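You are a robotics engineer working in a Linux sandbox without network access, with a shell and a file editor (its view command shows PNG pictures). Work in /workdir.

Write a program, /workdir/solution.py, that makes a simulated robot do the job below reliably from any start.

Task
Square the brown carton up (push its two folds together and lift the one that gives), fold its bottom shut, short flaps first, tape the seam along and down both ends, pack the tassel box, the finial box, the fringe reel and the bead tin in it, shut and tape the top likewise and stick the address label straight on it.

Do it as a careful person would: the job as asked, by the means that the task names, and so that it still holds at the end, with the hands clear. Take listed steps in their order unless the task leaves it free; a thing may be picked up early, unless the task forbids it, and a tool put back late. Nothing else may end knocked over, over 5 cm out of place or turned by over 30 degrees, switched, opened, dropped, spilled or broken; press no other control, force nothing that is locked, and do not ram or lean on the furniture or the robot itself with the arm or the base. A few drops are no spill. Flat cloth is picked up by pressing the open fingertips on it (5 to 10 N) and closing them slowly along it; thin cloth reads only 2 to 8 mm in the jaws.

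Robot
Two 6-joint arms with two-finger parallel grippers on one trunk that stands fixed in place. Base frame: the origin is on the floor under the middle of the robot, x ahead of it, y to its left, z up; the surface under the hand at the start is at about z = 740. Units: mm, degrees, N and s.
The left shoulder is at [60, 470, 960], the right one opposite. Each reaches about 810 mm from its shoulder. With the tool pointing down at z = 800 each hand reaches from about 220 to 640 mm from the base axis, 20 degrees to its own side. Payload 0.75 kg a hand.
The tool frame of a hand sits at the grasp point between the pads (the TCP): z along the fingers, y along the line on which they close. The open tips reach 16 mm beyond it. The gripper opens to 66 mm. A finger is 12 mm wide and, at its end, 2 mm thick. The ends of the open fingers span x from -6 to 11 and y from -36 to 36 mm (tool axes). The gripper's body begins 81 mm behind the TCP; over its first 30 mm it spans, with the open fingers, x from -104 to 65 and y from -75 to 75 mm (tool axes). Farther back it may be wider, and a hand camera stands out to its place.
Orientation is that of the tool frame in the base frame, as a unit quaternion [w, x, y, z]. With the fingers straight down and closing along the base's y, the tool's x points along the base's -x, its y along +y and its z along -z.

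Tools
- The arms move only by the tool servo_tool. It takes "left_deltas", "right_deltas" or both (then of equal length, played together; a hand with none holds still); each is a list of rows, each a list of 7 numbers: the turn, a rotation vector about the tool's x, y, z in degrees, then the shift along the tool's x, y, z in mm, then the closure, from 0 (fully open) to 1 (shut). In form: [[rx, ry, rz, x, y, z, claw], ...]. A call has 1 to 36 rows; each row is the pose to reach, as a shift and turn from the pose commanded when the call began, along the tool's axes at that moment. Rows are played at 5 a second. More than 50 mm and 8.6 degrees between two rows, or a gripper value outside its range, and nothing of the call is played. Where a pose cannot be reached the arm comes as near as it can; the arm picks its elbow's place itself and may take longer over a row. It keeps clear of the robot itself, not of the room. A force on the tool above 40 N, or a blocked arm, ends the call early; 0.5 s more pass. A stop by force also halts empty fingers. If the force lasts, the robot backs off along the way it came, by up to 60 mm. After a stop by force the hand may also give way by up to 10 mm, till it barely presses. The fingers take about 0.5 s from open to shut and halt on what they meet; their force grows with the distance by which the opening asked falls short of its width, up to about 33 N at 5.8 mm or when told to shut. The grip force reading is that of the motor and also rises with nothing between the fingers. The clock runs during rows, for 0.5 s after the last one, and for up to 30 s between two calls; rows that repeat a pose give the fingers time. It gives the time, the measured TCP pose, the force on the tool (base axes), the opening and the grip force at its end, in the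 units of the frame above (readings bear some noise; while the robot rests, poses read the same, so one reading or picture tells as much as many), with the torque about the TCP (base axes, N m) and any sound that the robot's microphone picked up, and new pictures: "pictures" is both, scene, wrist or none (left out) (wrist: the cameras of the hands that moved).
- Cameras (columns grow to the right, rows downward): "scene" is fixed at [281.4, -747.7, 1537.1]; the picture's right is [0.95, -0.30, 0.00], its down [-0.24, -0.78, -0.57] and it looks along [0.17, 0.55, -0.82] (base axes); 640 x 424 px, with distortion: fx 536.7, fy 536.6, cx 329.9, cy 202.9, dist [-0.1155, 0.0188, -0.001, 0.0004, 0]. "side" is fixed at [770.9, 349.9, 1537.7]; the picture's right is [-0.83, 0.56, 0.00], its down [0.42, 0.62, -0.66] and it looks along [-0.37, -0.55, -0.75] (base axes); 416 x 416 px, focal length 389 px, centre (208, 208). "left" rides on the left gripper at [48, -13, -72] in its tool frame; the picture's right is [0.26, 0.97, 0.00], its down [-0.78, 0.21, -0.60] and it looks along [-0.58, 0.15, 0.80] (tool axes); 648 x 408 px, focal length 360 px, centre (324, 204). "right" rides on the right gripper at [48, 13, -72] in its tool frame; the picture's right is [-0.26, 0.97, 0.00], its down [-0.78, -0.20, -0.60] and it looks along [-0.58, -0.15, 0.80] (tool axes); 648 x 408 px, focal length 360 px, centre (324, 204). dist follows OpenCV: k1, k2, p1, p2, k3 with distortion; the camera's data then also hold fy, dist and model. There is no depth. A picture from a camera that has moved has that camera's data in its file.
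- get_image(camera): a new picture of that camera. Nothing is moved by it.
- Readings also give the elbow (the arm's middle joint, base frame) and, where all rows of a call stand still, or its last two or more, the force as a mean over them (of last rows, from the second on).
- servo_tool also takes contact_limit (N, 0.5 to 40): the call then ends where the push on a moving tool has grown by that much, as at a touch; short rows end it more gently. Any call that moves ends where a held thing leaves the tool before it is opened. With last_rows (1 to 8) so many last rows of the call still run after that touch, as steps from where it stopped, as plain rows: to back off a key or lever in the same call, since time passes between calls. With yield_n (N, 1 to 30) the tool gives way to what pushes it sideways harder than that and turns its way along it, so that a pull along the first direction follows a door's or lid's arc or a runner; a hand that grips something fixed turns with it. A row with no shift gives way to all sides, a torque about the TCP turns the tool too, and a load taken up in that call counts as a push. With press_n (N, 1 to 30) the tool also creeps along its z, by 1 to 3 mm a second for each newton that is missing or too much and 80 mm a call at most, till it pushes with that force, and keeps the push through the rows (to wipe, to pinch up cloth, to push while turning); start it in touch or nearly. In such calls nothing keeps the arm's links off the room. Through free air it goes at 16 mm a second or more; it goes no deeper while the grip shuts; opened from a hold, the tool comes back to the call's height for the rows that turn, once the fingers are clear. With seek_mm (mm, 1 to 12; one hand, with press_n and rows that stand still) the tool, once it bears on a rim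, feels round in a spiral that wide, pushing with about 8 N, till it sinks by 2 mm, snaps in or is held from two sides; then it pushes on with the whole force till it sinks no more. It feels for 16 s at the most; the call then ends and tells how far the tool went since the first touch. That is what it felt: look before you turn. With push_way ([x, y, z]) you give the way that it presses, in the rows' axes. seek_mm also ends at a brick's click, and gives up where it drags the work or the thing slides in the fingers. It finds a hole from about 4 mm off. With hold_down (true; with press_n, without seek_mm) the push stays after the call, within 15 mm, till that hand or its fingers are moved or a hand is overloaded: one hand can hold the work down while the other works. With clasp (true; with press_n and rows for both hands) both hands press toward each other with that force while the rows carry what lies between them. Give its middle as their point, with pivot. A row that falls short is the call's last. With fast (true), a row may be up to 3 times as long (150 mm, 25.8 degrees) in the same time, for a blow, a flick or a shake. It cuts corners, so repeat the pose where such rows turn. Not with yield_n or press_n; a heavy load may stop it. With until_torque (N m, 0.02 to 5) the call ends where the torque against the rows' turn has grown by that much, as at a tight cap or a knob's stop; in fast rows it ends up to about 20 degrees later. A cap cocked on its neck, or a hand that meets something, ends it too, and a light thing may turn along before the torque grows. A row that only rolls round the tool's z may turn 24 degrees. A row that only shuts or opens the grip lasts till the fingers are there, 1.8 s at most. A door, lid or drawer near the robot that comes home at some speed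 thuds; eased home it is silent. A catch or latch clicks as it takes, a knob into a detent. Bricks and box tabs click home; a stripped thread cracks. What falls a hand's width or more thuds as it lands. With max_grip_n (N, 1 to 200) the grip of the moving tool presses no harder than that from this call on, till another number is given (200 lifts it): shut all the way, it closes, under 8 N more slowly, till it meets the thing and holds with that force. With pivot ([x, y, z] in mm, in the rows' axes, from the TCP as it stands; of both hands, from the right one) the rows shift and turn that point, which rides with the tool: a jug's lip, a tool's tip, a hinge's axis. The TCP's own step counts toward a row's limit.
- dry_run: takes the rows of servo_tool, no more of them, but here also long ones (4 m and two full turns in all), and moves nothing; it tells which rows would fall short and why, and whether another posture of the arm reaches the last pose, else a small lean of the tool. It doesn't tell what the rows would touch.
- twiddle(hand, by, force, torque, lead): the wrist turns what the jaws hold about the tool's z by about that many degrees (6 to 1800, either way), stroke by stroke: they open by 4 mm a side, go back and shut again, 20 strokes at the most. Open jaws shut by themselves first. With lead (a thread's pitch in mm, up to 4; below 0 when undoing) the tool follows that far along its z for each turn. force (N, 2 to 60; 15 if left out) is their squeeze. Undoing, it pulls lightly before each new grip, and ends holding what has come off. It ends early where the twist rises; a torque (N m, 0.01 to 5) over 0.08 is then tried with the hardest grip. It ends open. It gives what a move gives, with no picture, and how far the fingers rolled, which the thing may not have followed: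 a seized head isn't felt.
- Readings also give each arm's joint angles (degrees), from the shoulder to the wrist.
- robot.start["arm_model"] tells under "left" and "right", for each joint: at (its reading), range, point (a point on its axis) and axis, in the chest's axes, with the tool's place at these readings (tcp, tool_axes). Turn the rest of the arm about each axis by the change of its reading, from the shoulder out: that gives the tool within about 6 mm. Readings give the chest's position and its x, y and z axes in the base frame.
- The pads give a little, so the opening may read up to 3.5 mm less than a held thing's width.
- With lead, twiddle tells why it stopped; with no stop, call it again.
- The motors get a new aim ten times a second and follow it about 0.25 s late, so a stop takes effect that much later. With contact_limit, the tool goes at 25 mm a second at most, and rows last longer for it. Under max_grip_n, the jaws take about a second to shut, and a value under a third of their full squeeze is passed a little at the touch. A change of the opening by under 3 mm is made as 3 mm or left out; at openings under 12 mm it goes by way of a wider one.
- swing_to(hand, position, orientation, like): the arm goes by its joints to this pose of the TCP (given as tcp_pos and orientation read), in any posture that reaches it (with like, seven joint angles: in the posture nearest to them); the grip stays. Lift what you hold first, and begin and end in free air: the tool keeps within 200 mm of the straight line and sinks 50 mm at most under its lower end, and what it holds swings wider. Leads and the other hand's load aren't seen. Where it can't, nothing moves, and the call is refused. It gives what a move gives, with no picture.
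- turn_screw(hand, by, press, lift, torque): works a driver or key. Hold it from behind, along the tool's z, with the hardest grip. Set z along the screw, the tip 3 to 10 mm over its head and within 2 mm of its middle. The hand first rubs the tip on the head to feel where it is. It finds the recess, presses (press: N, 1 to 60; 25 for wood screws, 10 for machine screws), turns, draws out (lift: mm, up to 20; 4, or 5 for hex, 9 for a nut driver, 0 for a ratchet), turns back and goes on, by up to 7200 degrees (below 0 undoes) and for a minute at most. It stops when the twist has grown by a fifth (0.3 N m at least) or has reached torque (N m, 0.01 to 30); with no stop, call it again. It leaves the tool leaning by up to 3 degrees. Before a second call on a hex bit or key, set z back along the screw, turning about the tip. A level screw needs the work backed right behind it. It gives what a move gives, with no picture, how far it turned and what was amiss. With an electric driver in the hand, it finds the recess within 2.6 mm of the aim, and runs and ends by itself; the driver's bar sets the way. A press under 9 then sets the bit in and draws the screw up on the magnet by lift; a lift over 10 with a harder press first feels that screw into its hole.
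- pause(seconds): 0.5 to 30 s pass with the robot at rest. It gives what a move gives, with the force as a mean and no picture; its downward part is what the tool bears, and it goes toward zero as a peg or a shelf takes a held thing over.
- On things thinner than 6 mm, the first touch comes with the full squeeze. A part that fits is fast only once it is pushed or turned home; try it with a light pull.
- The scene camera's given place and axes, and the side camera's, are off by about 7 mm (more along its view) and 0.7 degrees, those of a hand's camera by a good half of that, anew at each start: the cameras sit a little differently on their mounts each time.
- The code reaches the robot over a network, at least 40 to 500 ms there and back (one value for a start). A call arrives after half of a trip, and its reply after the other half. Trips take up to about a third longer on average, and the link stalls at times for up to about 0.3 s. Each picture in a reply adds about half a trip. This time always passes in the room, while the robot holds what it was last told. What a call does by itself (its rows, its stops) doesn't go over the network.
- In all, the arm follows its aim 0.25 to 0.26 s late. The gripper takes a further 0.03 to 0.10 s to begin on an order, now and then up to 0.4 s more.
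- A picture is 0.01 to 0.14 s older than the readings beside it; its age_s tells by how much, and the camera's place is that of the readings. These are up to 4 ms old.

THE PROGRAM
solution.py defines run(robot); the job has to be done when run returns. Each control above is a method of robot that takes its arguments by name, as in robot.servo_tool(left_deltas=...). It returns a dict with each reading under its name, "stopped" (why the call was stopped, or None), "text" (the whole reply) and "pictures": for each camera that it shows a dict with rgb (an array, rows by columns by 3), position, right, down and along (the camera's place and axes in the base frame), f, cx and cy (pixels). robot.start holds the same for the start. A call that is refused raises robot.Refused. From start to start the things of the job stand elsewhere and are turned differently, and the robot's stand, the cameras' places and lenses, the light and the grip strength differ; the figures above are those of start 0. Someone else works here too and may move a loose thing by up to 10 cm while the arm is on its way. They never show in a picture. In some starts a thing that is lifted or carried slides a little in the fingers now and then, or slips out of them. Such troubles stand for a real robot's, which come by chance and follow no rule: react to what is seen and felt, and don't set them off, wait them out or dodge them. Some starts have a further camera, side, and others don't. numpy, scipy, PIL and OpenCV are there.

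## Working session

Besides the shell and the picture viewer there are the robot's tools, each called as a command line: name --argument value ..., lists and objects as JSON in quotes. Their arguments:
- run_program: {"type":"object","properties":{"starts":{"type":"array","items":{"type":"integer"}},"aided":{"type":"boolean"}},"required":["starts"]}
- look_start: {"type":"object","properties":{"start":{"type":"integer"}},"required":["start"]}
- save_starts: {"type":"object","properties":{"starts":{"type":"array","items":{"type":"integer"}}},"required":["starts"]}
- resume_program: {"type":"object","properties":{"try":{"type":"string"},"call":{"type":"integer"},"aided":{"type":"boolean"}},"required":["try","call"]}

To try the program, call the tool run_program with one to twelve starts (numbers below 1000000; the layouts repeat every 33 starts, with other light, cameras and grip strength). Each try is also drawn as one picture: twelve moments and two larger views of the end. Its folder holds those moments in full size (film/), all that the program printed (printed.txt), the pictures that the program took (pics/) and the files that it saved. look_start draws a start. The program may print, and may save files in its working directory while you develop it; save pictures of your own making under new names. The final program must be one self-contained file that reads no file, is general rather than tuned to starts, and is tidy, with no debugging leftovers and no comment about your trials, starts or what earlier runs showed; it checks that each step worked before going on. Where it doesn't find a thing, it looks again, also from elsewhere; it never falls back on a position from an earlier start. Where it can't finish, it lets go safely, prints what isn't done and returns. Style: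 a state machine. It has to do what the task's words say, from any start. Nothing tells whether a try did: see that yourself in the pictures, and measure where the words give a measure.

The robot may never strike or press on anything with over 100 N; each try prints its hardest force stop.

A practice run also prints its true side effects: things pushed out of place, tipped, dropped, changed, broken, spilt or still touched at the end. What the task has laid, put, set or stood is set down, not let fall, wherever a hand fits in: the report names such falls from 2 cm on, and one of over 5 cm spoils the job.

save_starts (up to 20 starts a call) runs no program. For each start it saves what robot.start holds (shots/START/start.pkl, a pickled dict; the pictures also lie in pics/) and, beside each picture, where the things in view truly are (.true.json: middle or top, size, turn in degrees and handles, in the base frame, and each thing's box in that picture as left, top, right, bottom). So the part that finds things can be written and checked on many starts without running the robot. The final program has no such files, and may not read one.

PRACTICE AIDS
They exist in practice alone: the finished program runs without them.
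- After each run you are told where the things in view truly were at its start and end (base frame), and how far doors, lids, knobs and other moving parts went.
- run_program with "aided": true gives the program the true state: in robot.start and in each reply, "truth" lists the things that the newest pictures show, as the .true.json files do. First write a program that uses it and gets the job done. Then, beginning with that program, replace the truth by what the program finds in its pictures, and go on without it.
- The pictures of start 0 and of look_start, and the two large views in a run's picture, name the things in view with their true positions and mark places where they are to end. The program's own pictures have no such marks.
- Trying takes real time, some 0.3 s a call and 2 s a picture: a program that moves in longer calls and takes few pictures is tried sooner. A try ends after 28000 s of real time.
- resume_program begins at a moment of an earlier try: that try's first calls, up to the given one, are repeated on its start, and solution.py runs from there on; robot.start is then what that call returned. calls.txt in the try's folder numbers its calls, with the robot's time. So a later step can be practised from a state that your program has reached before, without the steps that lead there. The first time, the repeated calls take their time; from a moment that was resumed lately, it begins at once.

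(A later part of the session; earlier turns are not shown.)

```bash
cd /workdir; ls; ls runs | tail -40
```

```text
__pycache__
dev
dry.py
lib
mk.sh
mont.py
pics
runs
sh.sh
shots
solution.py
src
start0
truth.py
v
zoom.py
003_start0
004_start0
005_start18
006_start1
006_start18
007_start18
008_start18
009_start18
010_start18
011_start18
012_start18
013_start18
014_start18
015_start18
016_start18
017_start18
018_start18
019_start18
020_start18
021_start18
022_start18
023_start18
024_start18
025_start18
026_start18
027_start18
028_start18
029_start18
030_start18
031_start18
032_start18
033_start18
034_start18
```

```bash
cd /workdir; cat src/10_geometry.py src/20_arms.py
```

```text
import numpy as np
import cv2
from scipy.ndimage import map_coordinates
from scipy.optimize import least_squares
from scipy.spatial.transform import Rotation

# ---------------------------------------------------------------- geometry

TABLE = 740.0
HANDS = ("left", "right")
UP = np.array([0.0, 0.0, 1.0])


def vec(*values):
    return np.array(values, float)


def unit(v):
    return np.asarray(v, float) / np.linalg.norm(v)


def wrap(angle, period=360.0):
    return (angle + period / 2) % period - period / 2


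def cos_sin(angle):
    return np.cos(np.radians(angle)), np.sin(np.radians(angle))


def heading(angle):
    return vec(*cos_sin(angle), 0)


def azimuth(v):
    return np.degrees(np.arctan2(v[1], v[0]))


def rot_x(angle):
    c, s = cos_sin(angle)
    return np.array([[1, 0, 0], [0, c, -s], [0, s, c]])


def rot_y(angle):
    c, s = cos_sin(angle)
    return np.array([[c, 0, s], [0, 1, 0], [-s, 0, c]])


def rot_z(angle):
    c, s = cos_sin(angle)
    return np.array([[c, -s, 0], [s, c, 0], [0, 0, 1]])


def turn(rotvec):
    return cv2.Rodrigues(np.radians(np.asarray(rotvec, float)))[0]


def rotvec_of(matrix):
    return np.degrees(Rotation.from_matrix(matrix).as_rotvec())


def from_quaternion(q):
    return Rotation.from_quat([q[1], q[2], q[3], q[0]]).as_matrix()


def to_quaternion(matrix):
    x, y, z, w = Rotation.from_matrix(matrix).as_quat()
    return [float(w), float(x), float(y), float(z)]


def axes_zy(z, y):
    """Axes with the given z, and y as near to the given one as it can be."""
    z = unit(z)
    y = unit(np.asarray(y, float) - z * np.dot(y, z))
    return np.column_stack([np.cross(y, z), y, z])


def aim(towards, lean, roll=0.0):
    """Tool axes: fingers down, leaning towards an azimuth, then rolled."""
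    return rot_z(towards) @ rot_y(180 - lean) @ rot_z(roll)


class Pose:
    """A place and axes; poses chain with @ and map points by being called."""

    def __init__(self, p, R=None):
        self.p = np.array(p, float)
        self.R = np.eye(3) if R is None else R

    def __matmul__(self, other):
        return Pose(self.p + self.R @ other.p, self.R @ other.R)

    def __call__(self, points):
        return np.asarray(points, float) @ self.R.T + self.p

    def inverse(self):
        return Pose(-self.R.T @ self.p, self.R.T)

    def shifted(self, by):
        return Pose(self.p + by, self.R)

    def blend(self, other, t):
        return Pose(self.p + t * (other.p - self.p), self.R @ turn(t * rotvec_of(self.R.T @ other.R)))

    def apart(self, other):
        return np.linalg.norm(other.p - self.p), np.linalg.norm(rotvec_of(self.R.T @ other.R))

    @property
    def yaw(self):
        return azimuth(self.R[:, 0])


class Trouble(Exception):
    """A step did not work."""
# ---------------------------------------------------------------- arms

UPPER_ARM = vec(60, 0, 300)
FOREARM = 300.0
HAND_LENGTH = 199.7
TIP = 16.0
OPENING = 66.0
JOINT_LOW = vec(-175, -104, 11.3, -175, -105, -175)
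JOINT_HIGH = vec(175, 70, 178, 175, 126, 175)
GIVE = vec(0.3, 0.162, 0.165, 0.9, 0.62, 2.6)  # degrees that a joint yields to one N m
DRAG = vec(0.22, 0.55, 0.40, 0.11, 0.07, 0.27)  # degrees that it trails by its friction


class Way:
    """A waypoint of one hand; what is left out stays, except the push, which ends."""

    def __init__(self, pose=None, gap=None, push=(0, 0, 0)):
        self.pose, self.gap, self.push = pose, gap, vec(*push)


def tip_at(point, axes):
    """The TCP pose that has the fingertips at a point."""
    return Pose(vec(*point) - TIP * axes[:, 2], axes)


class Arm:
    """One arm: its kinematics, the errors of its readings and what it was last told."""

    def __init__(self, name):
        self.name = name
        self.side = 1 if name == "right" else -1
        self.shoulder = vec(60, -470 * self.side, 960)
        self.errors = np.zeros(15)  # joint zeros, base shift, camera shift, camera turn
        self.read = self.sent = self.goal = None
        self.gap = self.gap_goal = OPENING
        self.force = np.zeros(3)
        self.push = np.zeros(3)
        self.trail = np.zeros(6)
        self.load = (0.0, np.zeros(3))  # weight in N and its place in the tool's axes
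        self.point = vec(0, 0, TIP)  # where the hand, or what it holds, pushes

    def chain(self, q):
        """Joint axes, points on them and the TCP pose of the ideal arm."""
        s = self.side
        base = rot_z(s * q[0])
        elbow = self.shoulder + base @ rot_y(q[1]) @ UPPER_ARM
        fore = base @ rot_y(q[1] + q[2])
        wrist = elbow + FOREARM * fore[:, 2]
        rolled = fore @ rot_z(s * q[3])
        tool = rolled @ rot_y(q[4]) @ rot_z(s * q[5])
        axes = np.array([s * UP, base[:, 1], base[:, 1], s * fore[:, 2], rolled[:, 1], s * tool[:, 2]])
        points = np.array([self.shoulder, self.shoulder, elbow, wrist, wrist, wrist])
        return axes, points, Pose(wrist + HAND_LENGTH * tool[:, 2], tool)

    def forward(self, q):
        return self.chain(q)[2]

    def inverse(self, pose, near=None):
        """Joint angles of the ideal arm; beyond its reach, those of the stretched arm."""
        s = self.side
        w = pose.p - HAND_LENGTH * pose.R[:, 2] - self.shoulder
        upper = np.linalg.norm(UPPER_ARM)
        kink = np.degrees(np.arctan2(UPPER_ARM[0], UPPER_ARM[2]))
        c = (w @ w - upper ** 2 - FOREARM ** 2) / (2 * upper * FOREARM)
        bend = np.arccos(np.clip(c, -1, 1))
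        lift = np.arctan2(np.hypot(w[0], w[1]), w[2])
        lift -= np.arctan2(FOREARM * np.sin(bend), upper + FOREARM * np.cos(bend))
        yaw, q2, q3 = azimuth(w), np.degrees(lift) - kink, np.degrees(bend) + kink
        m = (rot_z(yaw) @ rot_y(q2 + q3)).T @ pose.R
        q4, q6 = azimuth(m[:, 2]), azimuth((-m[2, 0], m[2, 1]))
        q5 = np.degrees(np.arccos(np.clip(m[2, 2], -1, 1)))
        both = [vec(s * yaw, q2, q3, s * q4, q5, s * q6),
                vec(s * yaw, q2, q3, s * wrap(q4 + 180), -q5, s * wrap(q6 + 180))]
        if near is None:
            return min(both, key=lambda q: abs(q[3]))
        for q in both:
            q[[3, 5]] = near[[3, 5]] + wrap(q[[3, 5]] - near[[3, 5]])
        return min(both, key=lambda q: np.abs(q - near).sum())

    def true_pose(self, q, errors=None):
        errors = self.errors if errors is None else errors
        return self.forward(q + errors[:6]).shifted(errors[6:9])

    def joints_for(self, pose, near=None):
        """The joint readings at which the tool truly has this pose."""
        zeros = self.errors[:6]
        return self.inverse(pose.shifted(-self.errors[6:9]), None if near is None else near + zeros) - zeros

    def room(self, q):
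        """Degrees left to the nearest joint limit; not over 0 if the arm is stretched out."""
        return min((q + self.errors[:6] - JOINT_LOW).min(), (q - JOINT_LOW).min(), (JOINT_HIGH - q).min())

    def postures(self, poses):
        """For each way of holding the wrist, the joint angles along a path of poses."""
        plain = self.joints_for(poses[0])
        flipped = plain * vec(1, 1, 1, 1, -1, 1) + vec(0, 0, 0, 180, 0, 180)
        flipped[[3, 5]] = wrap(flipped[[3, 5]])
        tracks = []
        for q in (plain, flipped):
            track = []
            for pose in poses:
                q = self.joints_for(pose, q)
                track.append(q)
            tracks.append(np.array(track))
        return tracks

    @property
    def pose(self):
        return self.true_pose(self.read)

    @property
    def aimed(self):
        return self.true_pose(self.goal)

    def command_for(self, q, trail, push):
        """The pose to ask for, so that the soft joints come to q and press with the push."""
        axes, points, tool = self.chain(q)
        shoulder, elbow, wrist = points[1:4]
        loads = [(1, -7.85 * UP, shoulder + 0.65 * (elbow - shoulder)),
                 (2, -3.14 * UP, elbow + 0.35 * (wrist - elbow)),
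                 (3, -3.92 * UP, elbow + 0.85 * (wrist - elbow)),
                 (4, -1.08 * UP, wrist + 45 * tool.R[:, 2]),
                 (5, -5.40 * UP, wrist + tool.R @ vec(-12, 0, 105)),
                 (5, -self.load[0] * UP, tool(self.load[1])),
                 (5, -push, tool(self.point))]
        torque = np.zeros(6)
        for last, force, place in loads:
            torque[:last + 1] += np.sum(np.cross(place - points, force) * axes, axis=1)[:last + 1] / 1000
        return self.forward(q - GIVE * torque + DRAG * trail)


class Robot:
    """Moves the hands along true poses in the base frame."""

    def __init__(self, link):
        self.link = link
        self.arms = {name: Arm(name) for name in HANDS}
        self.left, self.right = self.arms["left"], self.arms["right"]
        self.note(link.start)
        for arm in self.arms.values():
            arm.goal = arm.read

    def note(self, reply):
        for name, arm in self.arms.items():
            if name + "_tcp_pos" in reply:
                pose = Pose(reply[name + "_tcp_pos"], from_quaternion(reply[name + "_orientation"]))
                joints = np.delete(vec(*reply[name + "_joint angles"]), 2)
                arm.read, arm.read_pose = joints, pose
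                arm.gap, arm.force = reply[name + "_finger_gap"], vec(*reply[name + "_ft_force"])
        return reply

    def swing(self, arm, q):
        """Goes by the joints through free air; also settles what the commanded pose is."""
        pose = arm.command_for(q, np.zeros(6), np.zeros(3))
        try:
            reply = self.link.swing_to(hand=arm.name, position=pose.p.tolist(), orientation=to_quaternion(pose.R),
                                       like=np.insert(q, 2, 0).tolist())
        except self.link.Refused as why:
            raise Trouble(f"the {arm.name} arm cannot swing: {why}")
        self.note(reply)
        arm.sent, arm.goal, arm.trail, arm.push = pose, q, np.zeros(6), np.zeros(3)
        if reply["stopped"]:
            arm.sent, arm.goal = arm.read_pose, arm.read
            raise Trouble(reply["stopped"])

    def plan(self, legs, speed, spin):
        """Rows of (joints, gap, push) for each hand that the legs name."""
        arms = [arm for arm in self.arms.values() if any(arm.name in leg for leg in legs)]
        now = {arm.name: (arm.goal, arm.gap_goal, arm.push) for arm in arms}
        rows = []
        for leg in legs:
            count, ends = leg.get("rows", 1), {}
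            for arm in arms:
                q, gap, push = now[arm.name]
                way = leg.get(arm.name, Way(push=push))
                start = arm.true_pose(q)
                target = start if way.pose is None else way.pose
                by_joints = not isinstance(target, Pose)
                if by_joints:
                    track = [arm.true_pose(q + t * (target - q)) for t in np.linspace(0, 1, 9)]
                    shift, angle = 8 * np.max([a.apart(b) for a, b in zip(track, track[1:])], axis=0)
                else:
                    shift, angle = start.apart(target)
                count = max(count, 5 * shift / leg.get("speed", speed), 5 * angle / leg.get("spin", spin))
                ends[arm.name] = (start, target, by_joints, gap if way.gap is None else way.gap, way.push)
            count = int(np.ceil(count - 1e-6))
            begin = dict(now)
            for t in np.arange(1, count + 1) / count:
                for arm in arms:
                    start, target, by_joints, gap, push = ends[arm.name]
                    q0, gap0, push0 = begin[arm.name]
                    q = q0 + t * (target - q0) if by_joints else arm.joints_for(start.blend(target, t), now[arm.name][0])
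                    if (q < JOINT_LOW - 4).any() or (q > JOINT_HIGH + 2).any():
                        raise Trouble(f"the {arm.name} arm cannot reach {np.round(arm.true_pose(q).p)}")
                    now[arm.name] = (q, gap0 + t * (gap - gap0), push0 + t * (push - push0))
                rows.append(dict(now))
        return arms, rows

    def move(self, *legs, speed=150.0, spin=35.0, may_stop=False, **options):
        """Plays legs of the form {hand: Way}; a Way holds a pose or joint angles."""
        arms, rows = self.plan(legs, speed, spin)
        for first in range(0, len(rows), 36):
            deltas = {}
            for arm in arms:
                origin = arm.sent.inverse()
                deltas[arm.name + "_deltas"] = lines = []
                for q, gap, push in (row[arm.name] for row in rows[first:first + 36]):
                    arm.trail = np.clip(arm.trail + (q - arm.goal) / (0.5 * DRAG), -1, 1)
                    arm.goal, arm.gap_goal, arm.push = q, gap, push
                    arm.sent = arm.command_for(q, arm.trail, push)
                    step = origin @ arm.sent
                    lines.append([*rotvec_of(step.R).tolist(), *step.p.tolist(),
                                  float(np.clip(1 - gap / OPENING, 0, 1))])
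            reply = self.note(self.link.servo_tool(**deltas, **options))
            if reply["stopped"]:
                for arm in arms:
                    arm.sent, arm.goal, arm.push = arm.read_pose, arm.read, np.zeros(3)
                if not may_stop:
                    raise Trouble(reply["stopped"])
                break
        return reply

    def go(self, arm, *ways, **options):
        return self.move(*({arm.name: way if isinstance(way, Way) else Way(way)} for way in ways), **options)

    def set_gap(self, arm, gap, rows=3, **options):
        return self.move({arm.name: Way(gap=gap, push=arm.push)}, {"rows": rows}, **options)
```

```bash
cd /workdir; cat dev/dev.py dev/g.py dev/e2.py; cat mk.sh sh.sh; cat dry.py
```

```text
# ---------------------------------------------------------------- dev helpers
import pickle, os, json
np.set_printoptions(precision=1,suppress=True,linewidth=200)
class Spy:
    "counts calls, keeps truth"
    def __init__(s,r): s.r=r; s.start=r.start; s.Refused=r.Refused; s.n=0; s.truth={}; s.fresh=set(); s.see(r.start); s.log=[]
    def see(s,r):
        if r.get('pictures'): s.fresh|={t['name'] for t in r.get('truth',[])}
        for t in r.get('truth',[]): s.truth[t['name']]=t
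    def __getattr__(s,k):
        def f(**kw):
            s.n+=1; r=getattr(s.r,k)(**kw); s.see(r); s.last=r
            ex=[l for l in r['text'].split('\n') if not l.startswith(('time','left_','right_','chest','right joints','left joints','stops so far','taken'))]
            if ex: print('   !',s.n,k,[e[:170] for e in ex])
            return r
        return f
class Dev:
    def __init__(s,robot,state=None,cal=None):
        s.spy=Spy(robot); s.mem={}
        if state:
            import glob
            st=pickle.load(open(glob.glob(f'/workdir/runs/{state[0]:03d}_*/st{state[1]}.pkl')[0],'rb')); s.spy.n=state[1]; s.spy.truth={**st['truth'],**s.spy.truth}; s.mem=st['mem']
            s.r=Robot.__new__(Robot); s.r.link=s.spy; s.r.arms={h:Arm(h) for h in HANDS}; s.r.left,s.r.right=s.r.arms['left'],s.r.arms['right']
            for h in HANDS: s.r.arms[h].__dict__.update(unpack(st['arms'][h]))
            s.mem=unpack(s.mem)
        else:
            s.r=Robot(s.spy)
            if cal is not None:
                C=json.load(open('/workdir/dev/cal.json'))[str(cal)]
                for h in HANDS: s.r.arms[h].errors=vec(*C[h])
            for a in s.r.arms.values(): s.r.swing(a,a.read)
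    @property
    def T(s): return s.spy.truth
    def save(s,tag=''):
        pickle.dump({'arms':{h:pack(a.__dict__) for h,a in s.r.arms.items()},'truth':s.spy.truth,'mem':pack(s.mem)},open(f'st{s.spy.n}.pkl','wb')); print('== checkpoint',s.spy.n,tag)
    def show(s,hs=HANDS,tag=''):
        for h in hs:
            a=s.r.arms[h]; print(f'[{s.spy.n}] {tag} {h[0]} tip',a.pose((0,0,TIP)),'err',a.pose.p-a.aimed.p,rotvec_of(a.pose.R@a.aimed.R.T),'F',a.force,'gap',a.gap,'j',a.read.round().astype(int))
    def pic(s,*cams,tag=None):
        out=[]
        for c in cams:
            p=s.spy.get_image(camera=c)['pictures'][c]; out.append(p)
            cv2.imwrite(f'd{s.spy.n:04d}_{c}_{tag or ""}.jpg',p['rgb'][:,:,::-1],[1,95])
        if tag is not None: s.carton(tag)
        return out
    def carton(s,tag=''):
        T=s.T; fr=s.spy.fresh; c=T.get('brown carton',{}); i=T.get('brown carton inside',{})
        o=' '.join(''.join(w[0] for w in n[13:].replace(' flap','').split())+f"={t['now']:.0f}" for n,t in sorted(T.items()) if 'now' in t and n in fr and n.startswith('brown'))
        print(f'[{s.spy.n}] {tag} F',*((c.get('centre'),c.get('yaw'),c.get('tilt')) if 'brown carton' in fr else '?'),'in',i.get('top'),i.get('yaw'),o); s.spy.fresh=set()
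def pack(x):
    if isinstance(x,dict): return {k:pack(v) for k,v in x.items()}
    if isinstance(x,(list,tuple)): return type(x)(pack(v) for v in x)
    if type(x).__module__==Pose.__module__ and hasattr(x,'__dict__') and not callable(getattr(x,'__func__',None)): return {'__cls':type(x).__name__,'d':pack(x.__dict__)}
    return x
def unpack(x):
    if isinstance(x,dict):
        if '__cls' in x:
            o=globals()[x['__cls']].__new__(globals()[x['__cls']]); o.__dict__.update(unpack(x['d'])); return o
        return {k:unpack(v) for k,v in x.items()}
    if isinstance(x,(list,tuple)): return type(x)(unpack(v) for v in x)
    return x
def gun(d):
    g=d.T['red tape gun']; return {k:g[k] for k in ('centre','yaw','tilt','handles')}
ROLLER=vec(141.5,-50.5,0)
def gun_at(p,az,phi):
    u=heading(az); c,s=cos_sin(phi); R=np.column_stack([-(c*u+s*UP),-s*u+c*UP,np.cross(UP,u)]); return Pose(vec(*p)-R@ROLLER,R)
def frame(d):
    i=d.T['brown carton inside']; C=Pose(vec(*i['top'])*vec(1,1,0),rot_z(i['yaw']+90)); return Pose(C((45,0,0)),C.R)
def lying(C,theta):
    c,s=cos_sin(theta); return C@Pose((0,-85*c,TABLE+2+83*s),np.array([[0,0,1],[1,0,0],[0,1,0.]]))
def cl(K,s,beta=0,out=0,push=0,dy=0,dz=0,flip=1,gap=66):
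    c,sn=cos_sin(beta); ax=axes_zy((-s*c,0,sn),(0,flip,0))
    return Way(K@tip_at((s*(123.5+6*abs(sn)+out),dy,dz),ax),gap=gap,push=-s*push*K.R[:,0])
def two(K,**k): return {'left':cl(K,1,**k),'right':cl(K,-1,**k)}
def fold_tip(S,az,a,r=55,lean=35,roll=0,off=0,side=0,gap=None,push=0):
    "S: frame at the middle of the opening (z=long hinge level), x along seam; az: inward direction of the flap in S"
    n=heading(az); short=az%180==0; h=-n*(120 if short else 85)+(-4*UP if short else 0); c,s=cos_sin(a); o=-c*n+s*UP
    return Way(S@tip_at(h+r*(s*n+c*UP)+(3.5+off)*o+side*np.cross(UP,n),aim(az,lean,roll)),gap=gap,push=-push*S.R@o)
def long_tip(S,sg,a,x,axes,r=55,off=0,shift=0,gap=None,push=0):
    "long flap on the side sg*y of S; axes in S; shift: TCP ahead of the touching tip"
    n=vec(0,-sg,0); c,s=cos_sin(a); o=-c*n+s*UP
    return Way(S@tip_at(vec(x,0,0)-85*n+r*(s*n+c*UP)+(3.5+off)*o+shift*n,axes),gap=gap,push=-push*S.R@o)
def up(w,z): return Way(w.pose.shifted(z*UP),gap=w.gap)
def felt(a):
    "force that the tip exerts, from the joints' deflection"
    ax,pts,tool=a.chain(a.goal); J=np.cross(ax,tool((0,0,TIP))-pts)/1000; w=1/DRAG
    return a.push+np.linalg.lstsq((J*GIVE[:,None])*w[:,None],(a.goal-a.read)*w,rcond=None)[0]
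def frc(d,tag=''): print(f'[{d.spy.n}] {tag}',*[f'{h[0]} err {a.pose((0,0,TIP))-a.aimed((0,0,TIP))} felt {felt(a)}' for h,a in d.r.arms.items()])
def gun_true(d):
    g=d.T['red tape gun']; return vec(*g['centre']),vec(*g['handles'][0])
def gun_report(d,tag,cams=('scene',)):
    if hasattr(d,"dry"): return
    R=d.r.right; d.pic(*cams,tag=tag); G=R.pose@d.mem['grip'].inverse(); A=R.aimed@d.mem['grip'].inverse(); S=d.mem['S']; c,h=gun_true(d)
    print('     roller',S.inverse()(G(ROLLER)),'aim',S.inverse()(A(ROLLER)),'slip',G.inverse()(c),G.inverse()(h)-vec(-94,-17,0),'F',R.force,'gap',R.gap,[ (n,t.get('centre'),t.get('size')) for n,t in d.T.items() if 'tape' in n and 'gun' not in n])
def gun_report(d,tag,cams=('side',)):
    if hasattr(d,"dry"): return
    R=d.r.right; d.pic(*cams,tag=None); G=R.pose@d.mem['grip'].inverse(); A=R.aimed@d.mem['grip'].inverse(); S=d.mem['S']; c,h=gun_true(d)
    v=G.inverse()(h)-G.inverse()(c); a=azimuth(-v)-azimuth((94,17)); b=np.degrees(np.arcsin(v[2]/95.5)); T=G@Pose(G.inverse()(c),rot_z(a)@rot_y(b)); T_=d.T; i=T_['brown carton inside']
    print(f'[{d.spy.n}]',tag,'roller true',S.inverse()(T(ROLLER)),'hand',S.inverse()(G(ROLLER)),'aim',S.inverse()(A(ROLLER)),'pry %.0f %.0f'%(a,b),'F',S.R.T@R.force,'gap',R.gap,'in',i['top'],i['yaw'],[round(T_['brown carton '+n+' flap']['now']) for n in ('front bottom','back bottom')],[n for n in T_ if 'tape' in n and 'gun' not in n])
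def run(robot):
    d=Dev(robot,state=(32,176)); r=d.r; L,R=r.left,r.right; S=d.mem['S']; grip=d.mem['grip']
    def w(x,z,phi,n=0,f=0,t=0):
        c,s=cos_sin(n); return Way(gun_at(S((x,3,z+4)),93,phi)@grip,push=S.R@(f*vec(c,0,-s)+t*vec(s,0,c)))
    r.go(R,w(-134,-25,95,0,3,1),w(-134,-5,95,0,3,1),w(-128,6,95,35,3,1),speed=30); gun_report(d,'notch'); d.save()
    r.go(R,w(-124,15,95,0,2,0),speed=20); gun_report(d,'rise')
    r.go(R,w(-121,12,95,90,4,1),speed=20); gun_report(d,'down')
    r.go(R,w(-10,12,95,90,4,1),speed=40); gun_report(d,'along'); d.save()
    r.go(L,Way(L.aimed.shifted(30*UP)),Way(L.aimed.shifted(vec(-20,230,130))),speed=100)
    r.go(R,w(50,12,85,90,4,1),w(110,12,70,90,4,1),speed=40); gun_report(d,'end'); d.save()
    r.go(R,w(126,8,60,120,2,1),w(134,-4,50,170,1,1),speed=30); gun_report(d,'edge'); d.save()
    r.go(R,w(134,-55,50,180,1,1),speed=30); gun_report(d,'wall'); d.save()
    r.go(R,w(134,-55,70,180,1,0),speed=30); gun_report(d,'tilt'); d.save()
    r.go(R,w(170,-55,75),w(170,60,80),w(100,130,90),speed=50); gun_report(d,'off',('side','scene')); d.save()
#!/bin/bash
# mk.sh file... : solution.py = core sources + dev helpers + the experiment file(s)
cd /workdir; for f in src/[1-8]*.py dev/dev.py "$@"; do cat $f; echo; echo; done > solution.py; python3 -m py_compile solution.py
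#!/bin/bash
# sh.sh run cols scale regex [a,b]: montage of a run's dev pictures (d*.jpg) -> v/a.png
cd /workdir; R=$(ls -d runs/$1* | tail -1); python3 mont.py v/a.png $2 $3 $(ls $R/d*.jpg | grep -E "$4" | sed -n "${5:-1,100}p")
# dry.py files... : runs the experiment offline with the clearance model
import sys,glob,os
src=''.join(open(f).read()+'\n' for f in sorted(glob.glob('/workdir/src/[1-8]*.py'))+['/workdir/dev/dev.py','/workdir/dev/col.py']+[a for a in sys.argv[1:] if a.endswith('.py')])
open('/tmp/dry_src.py','w').write(src); exec(compile(src,'/tmp/dry_src.py','exec'))
_init=Dev.__init__
def init(s,*a,**k):
    global D
    _init(s,*a,**k); offline(s); D=s
Dev.__init__=init
try: run(FakeLink())
except Trouble as e: print('TROUBLE',e)
idx=[int(a) for a in sys.argv[1:] if not a.endswith('.py')]
if idx: draw([D.frames[i] for i in idx])
```

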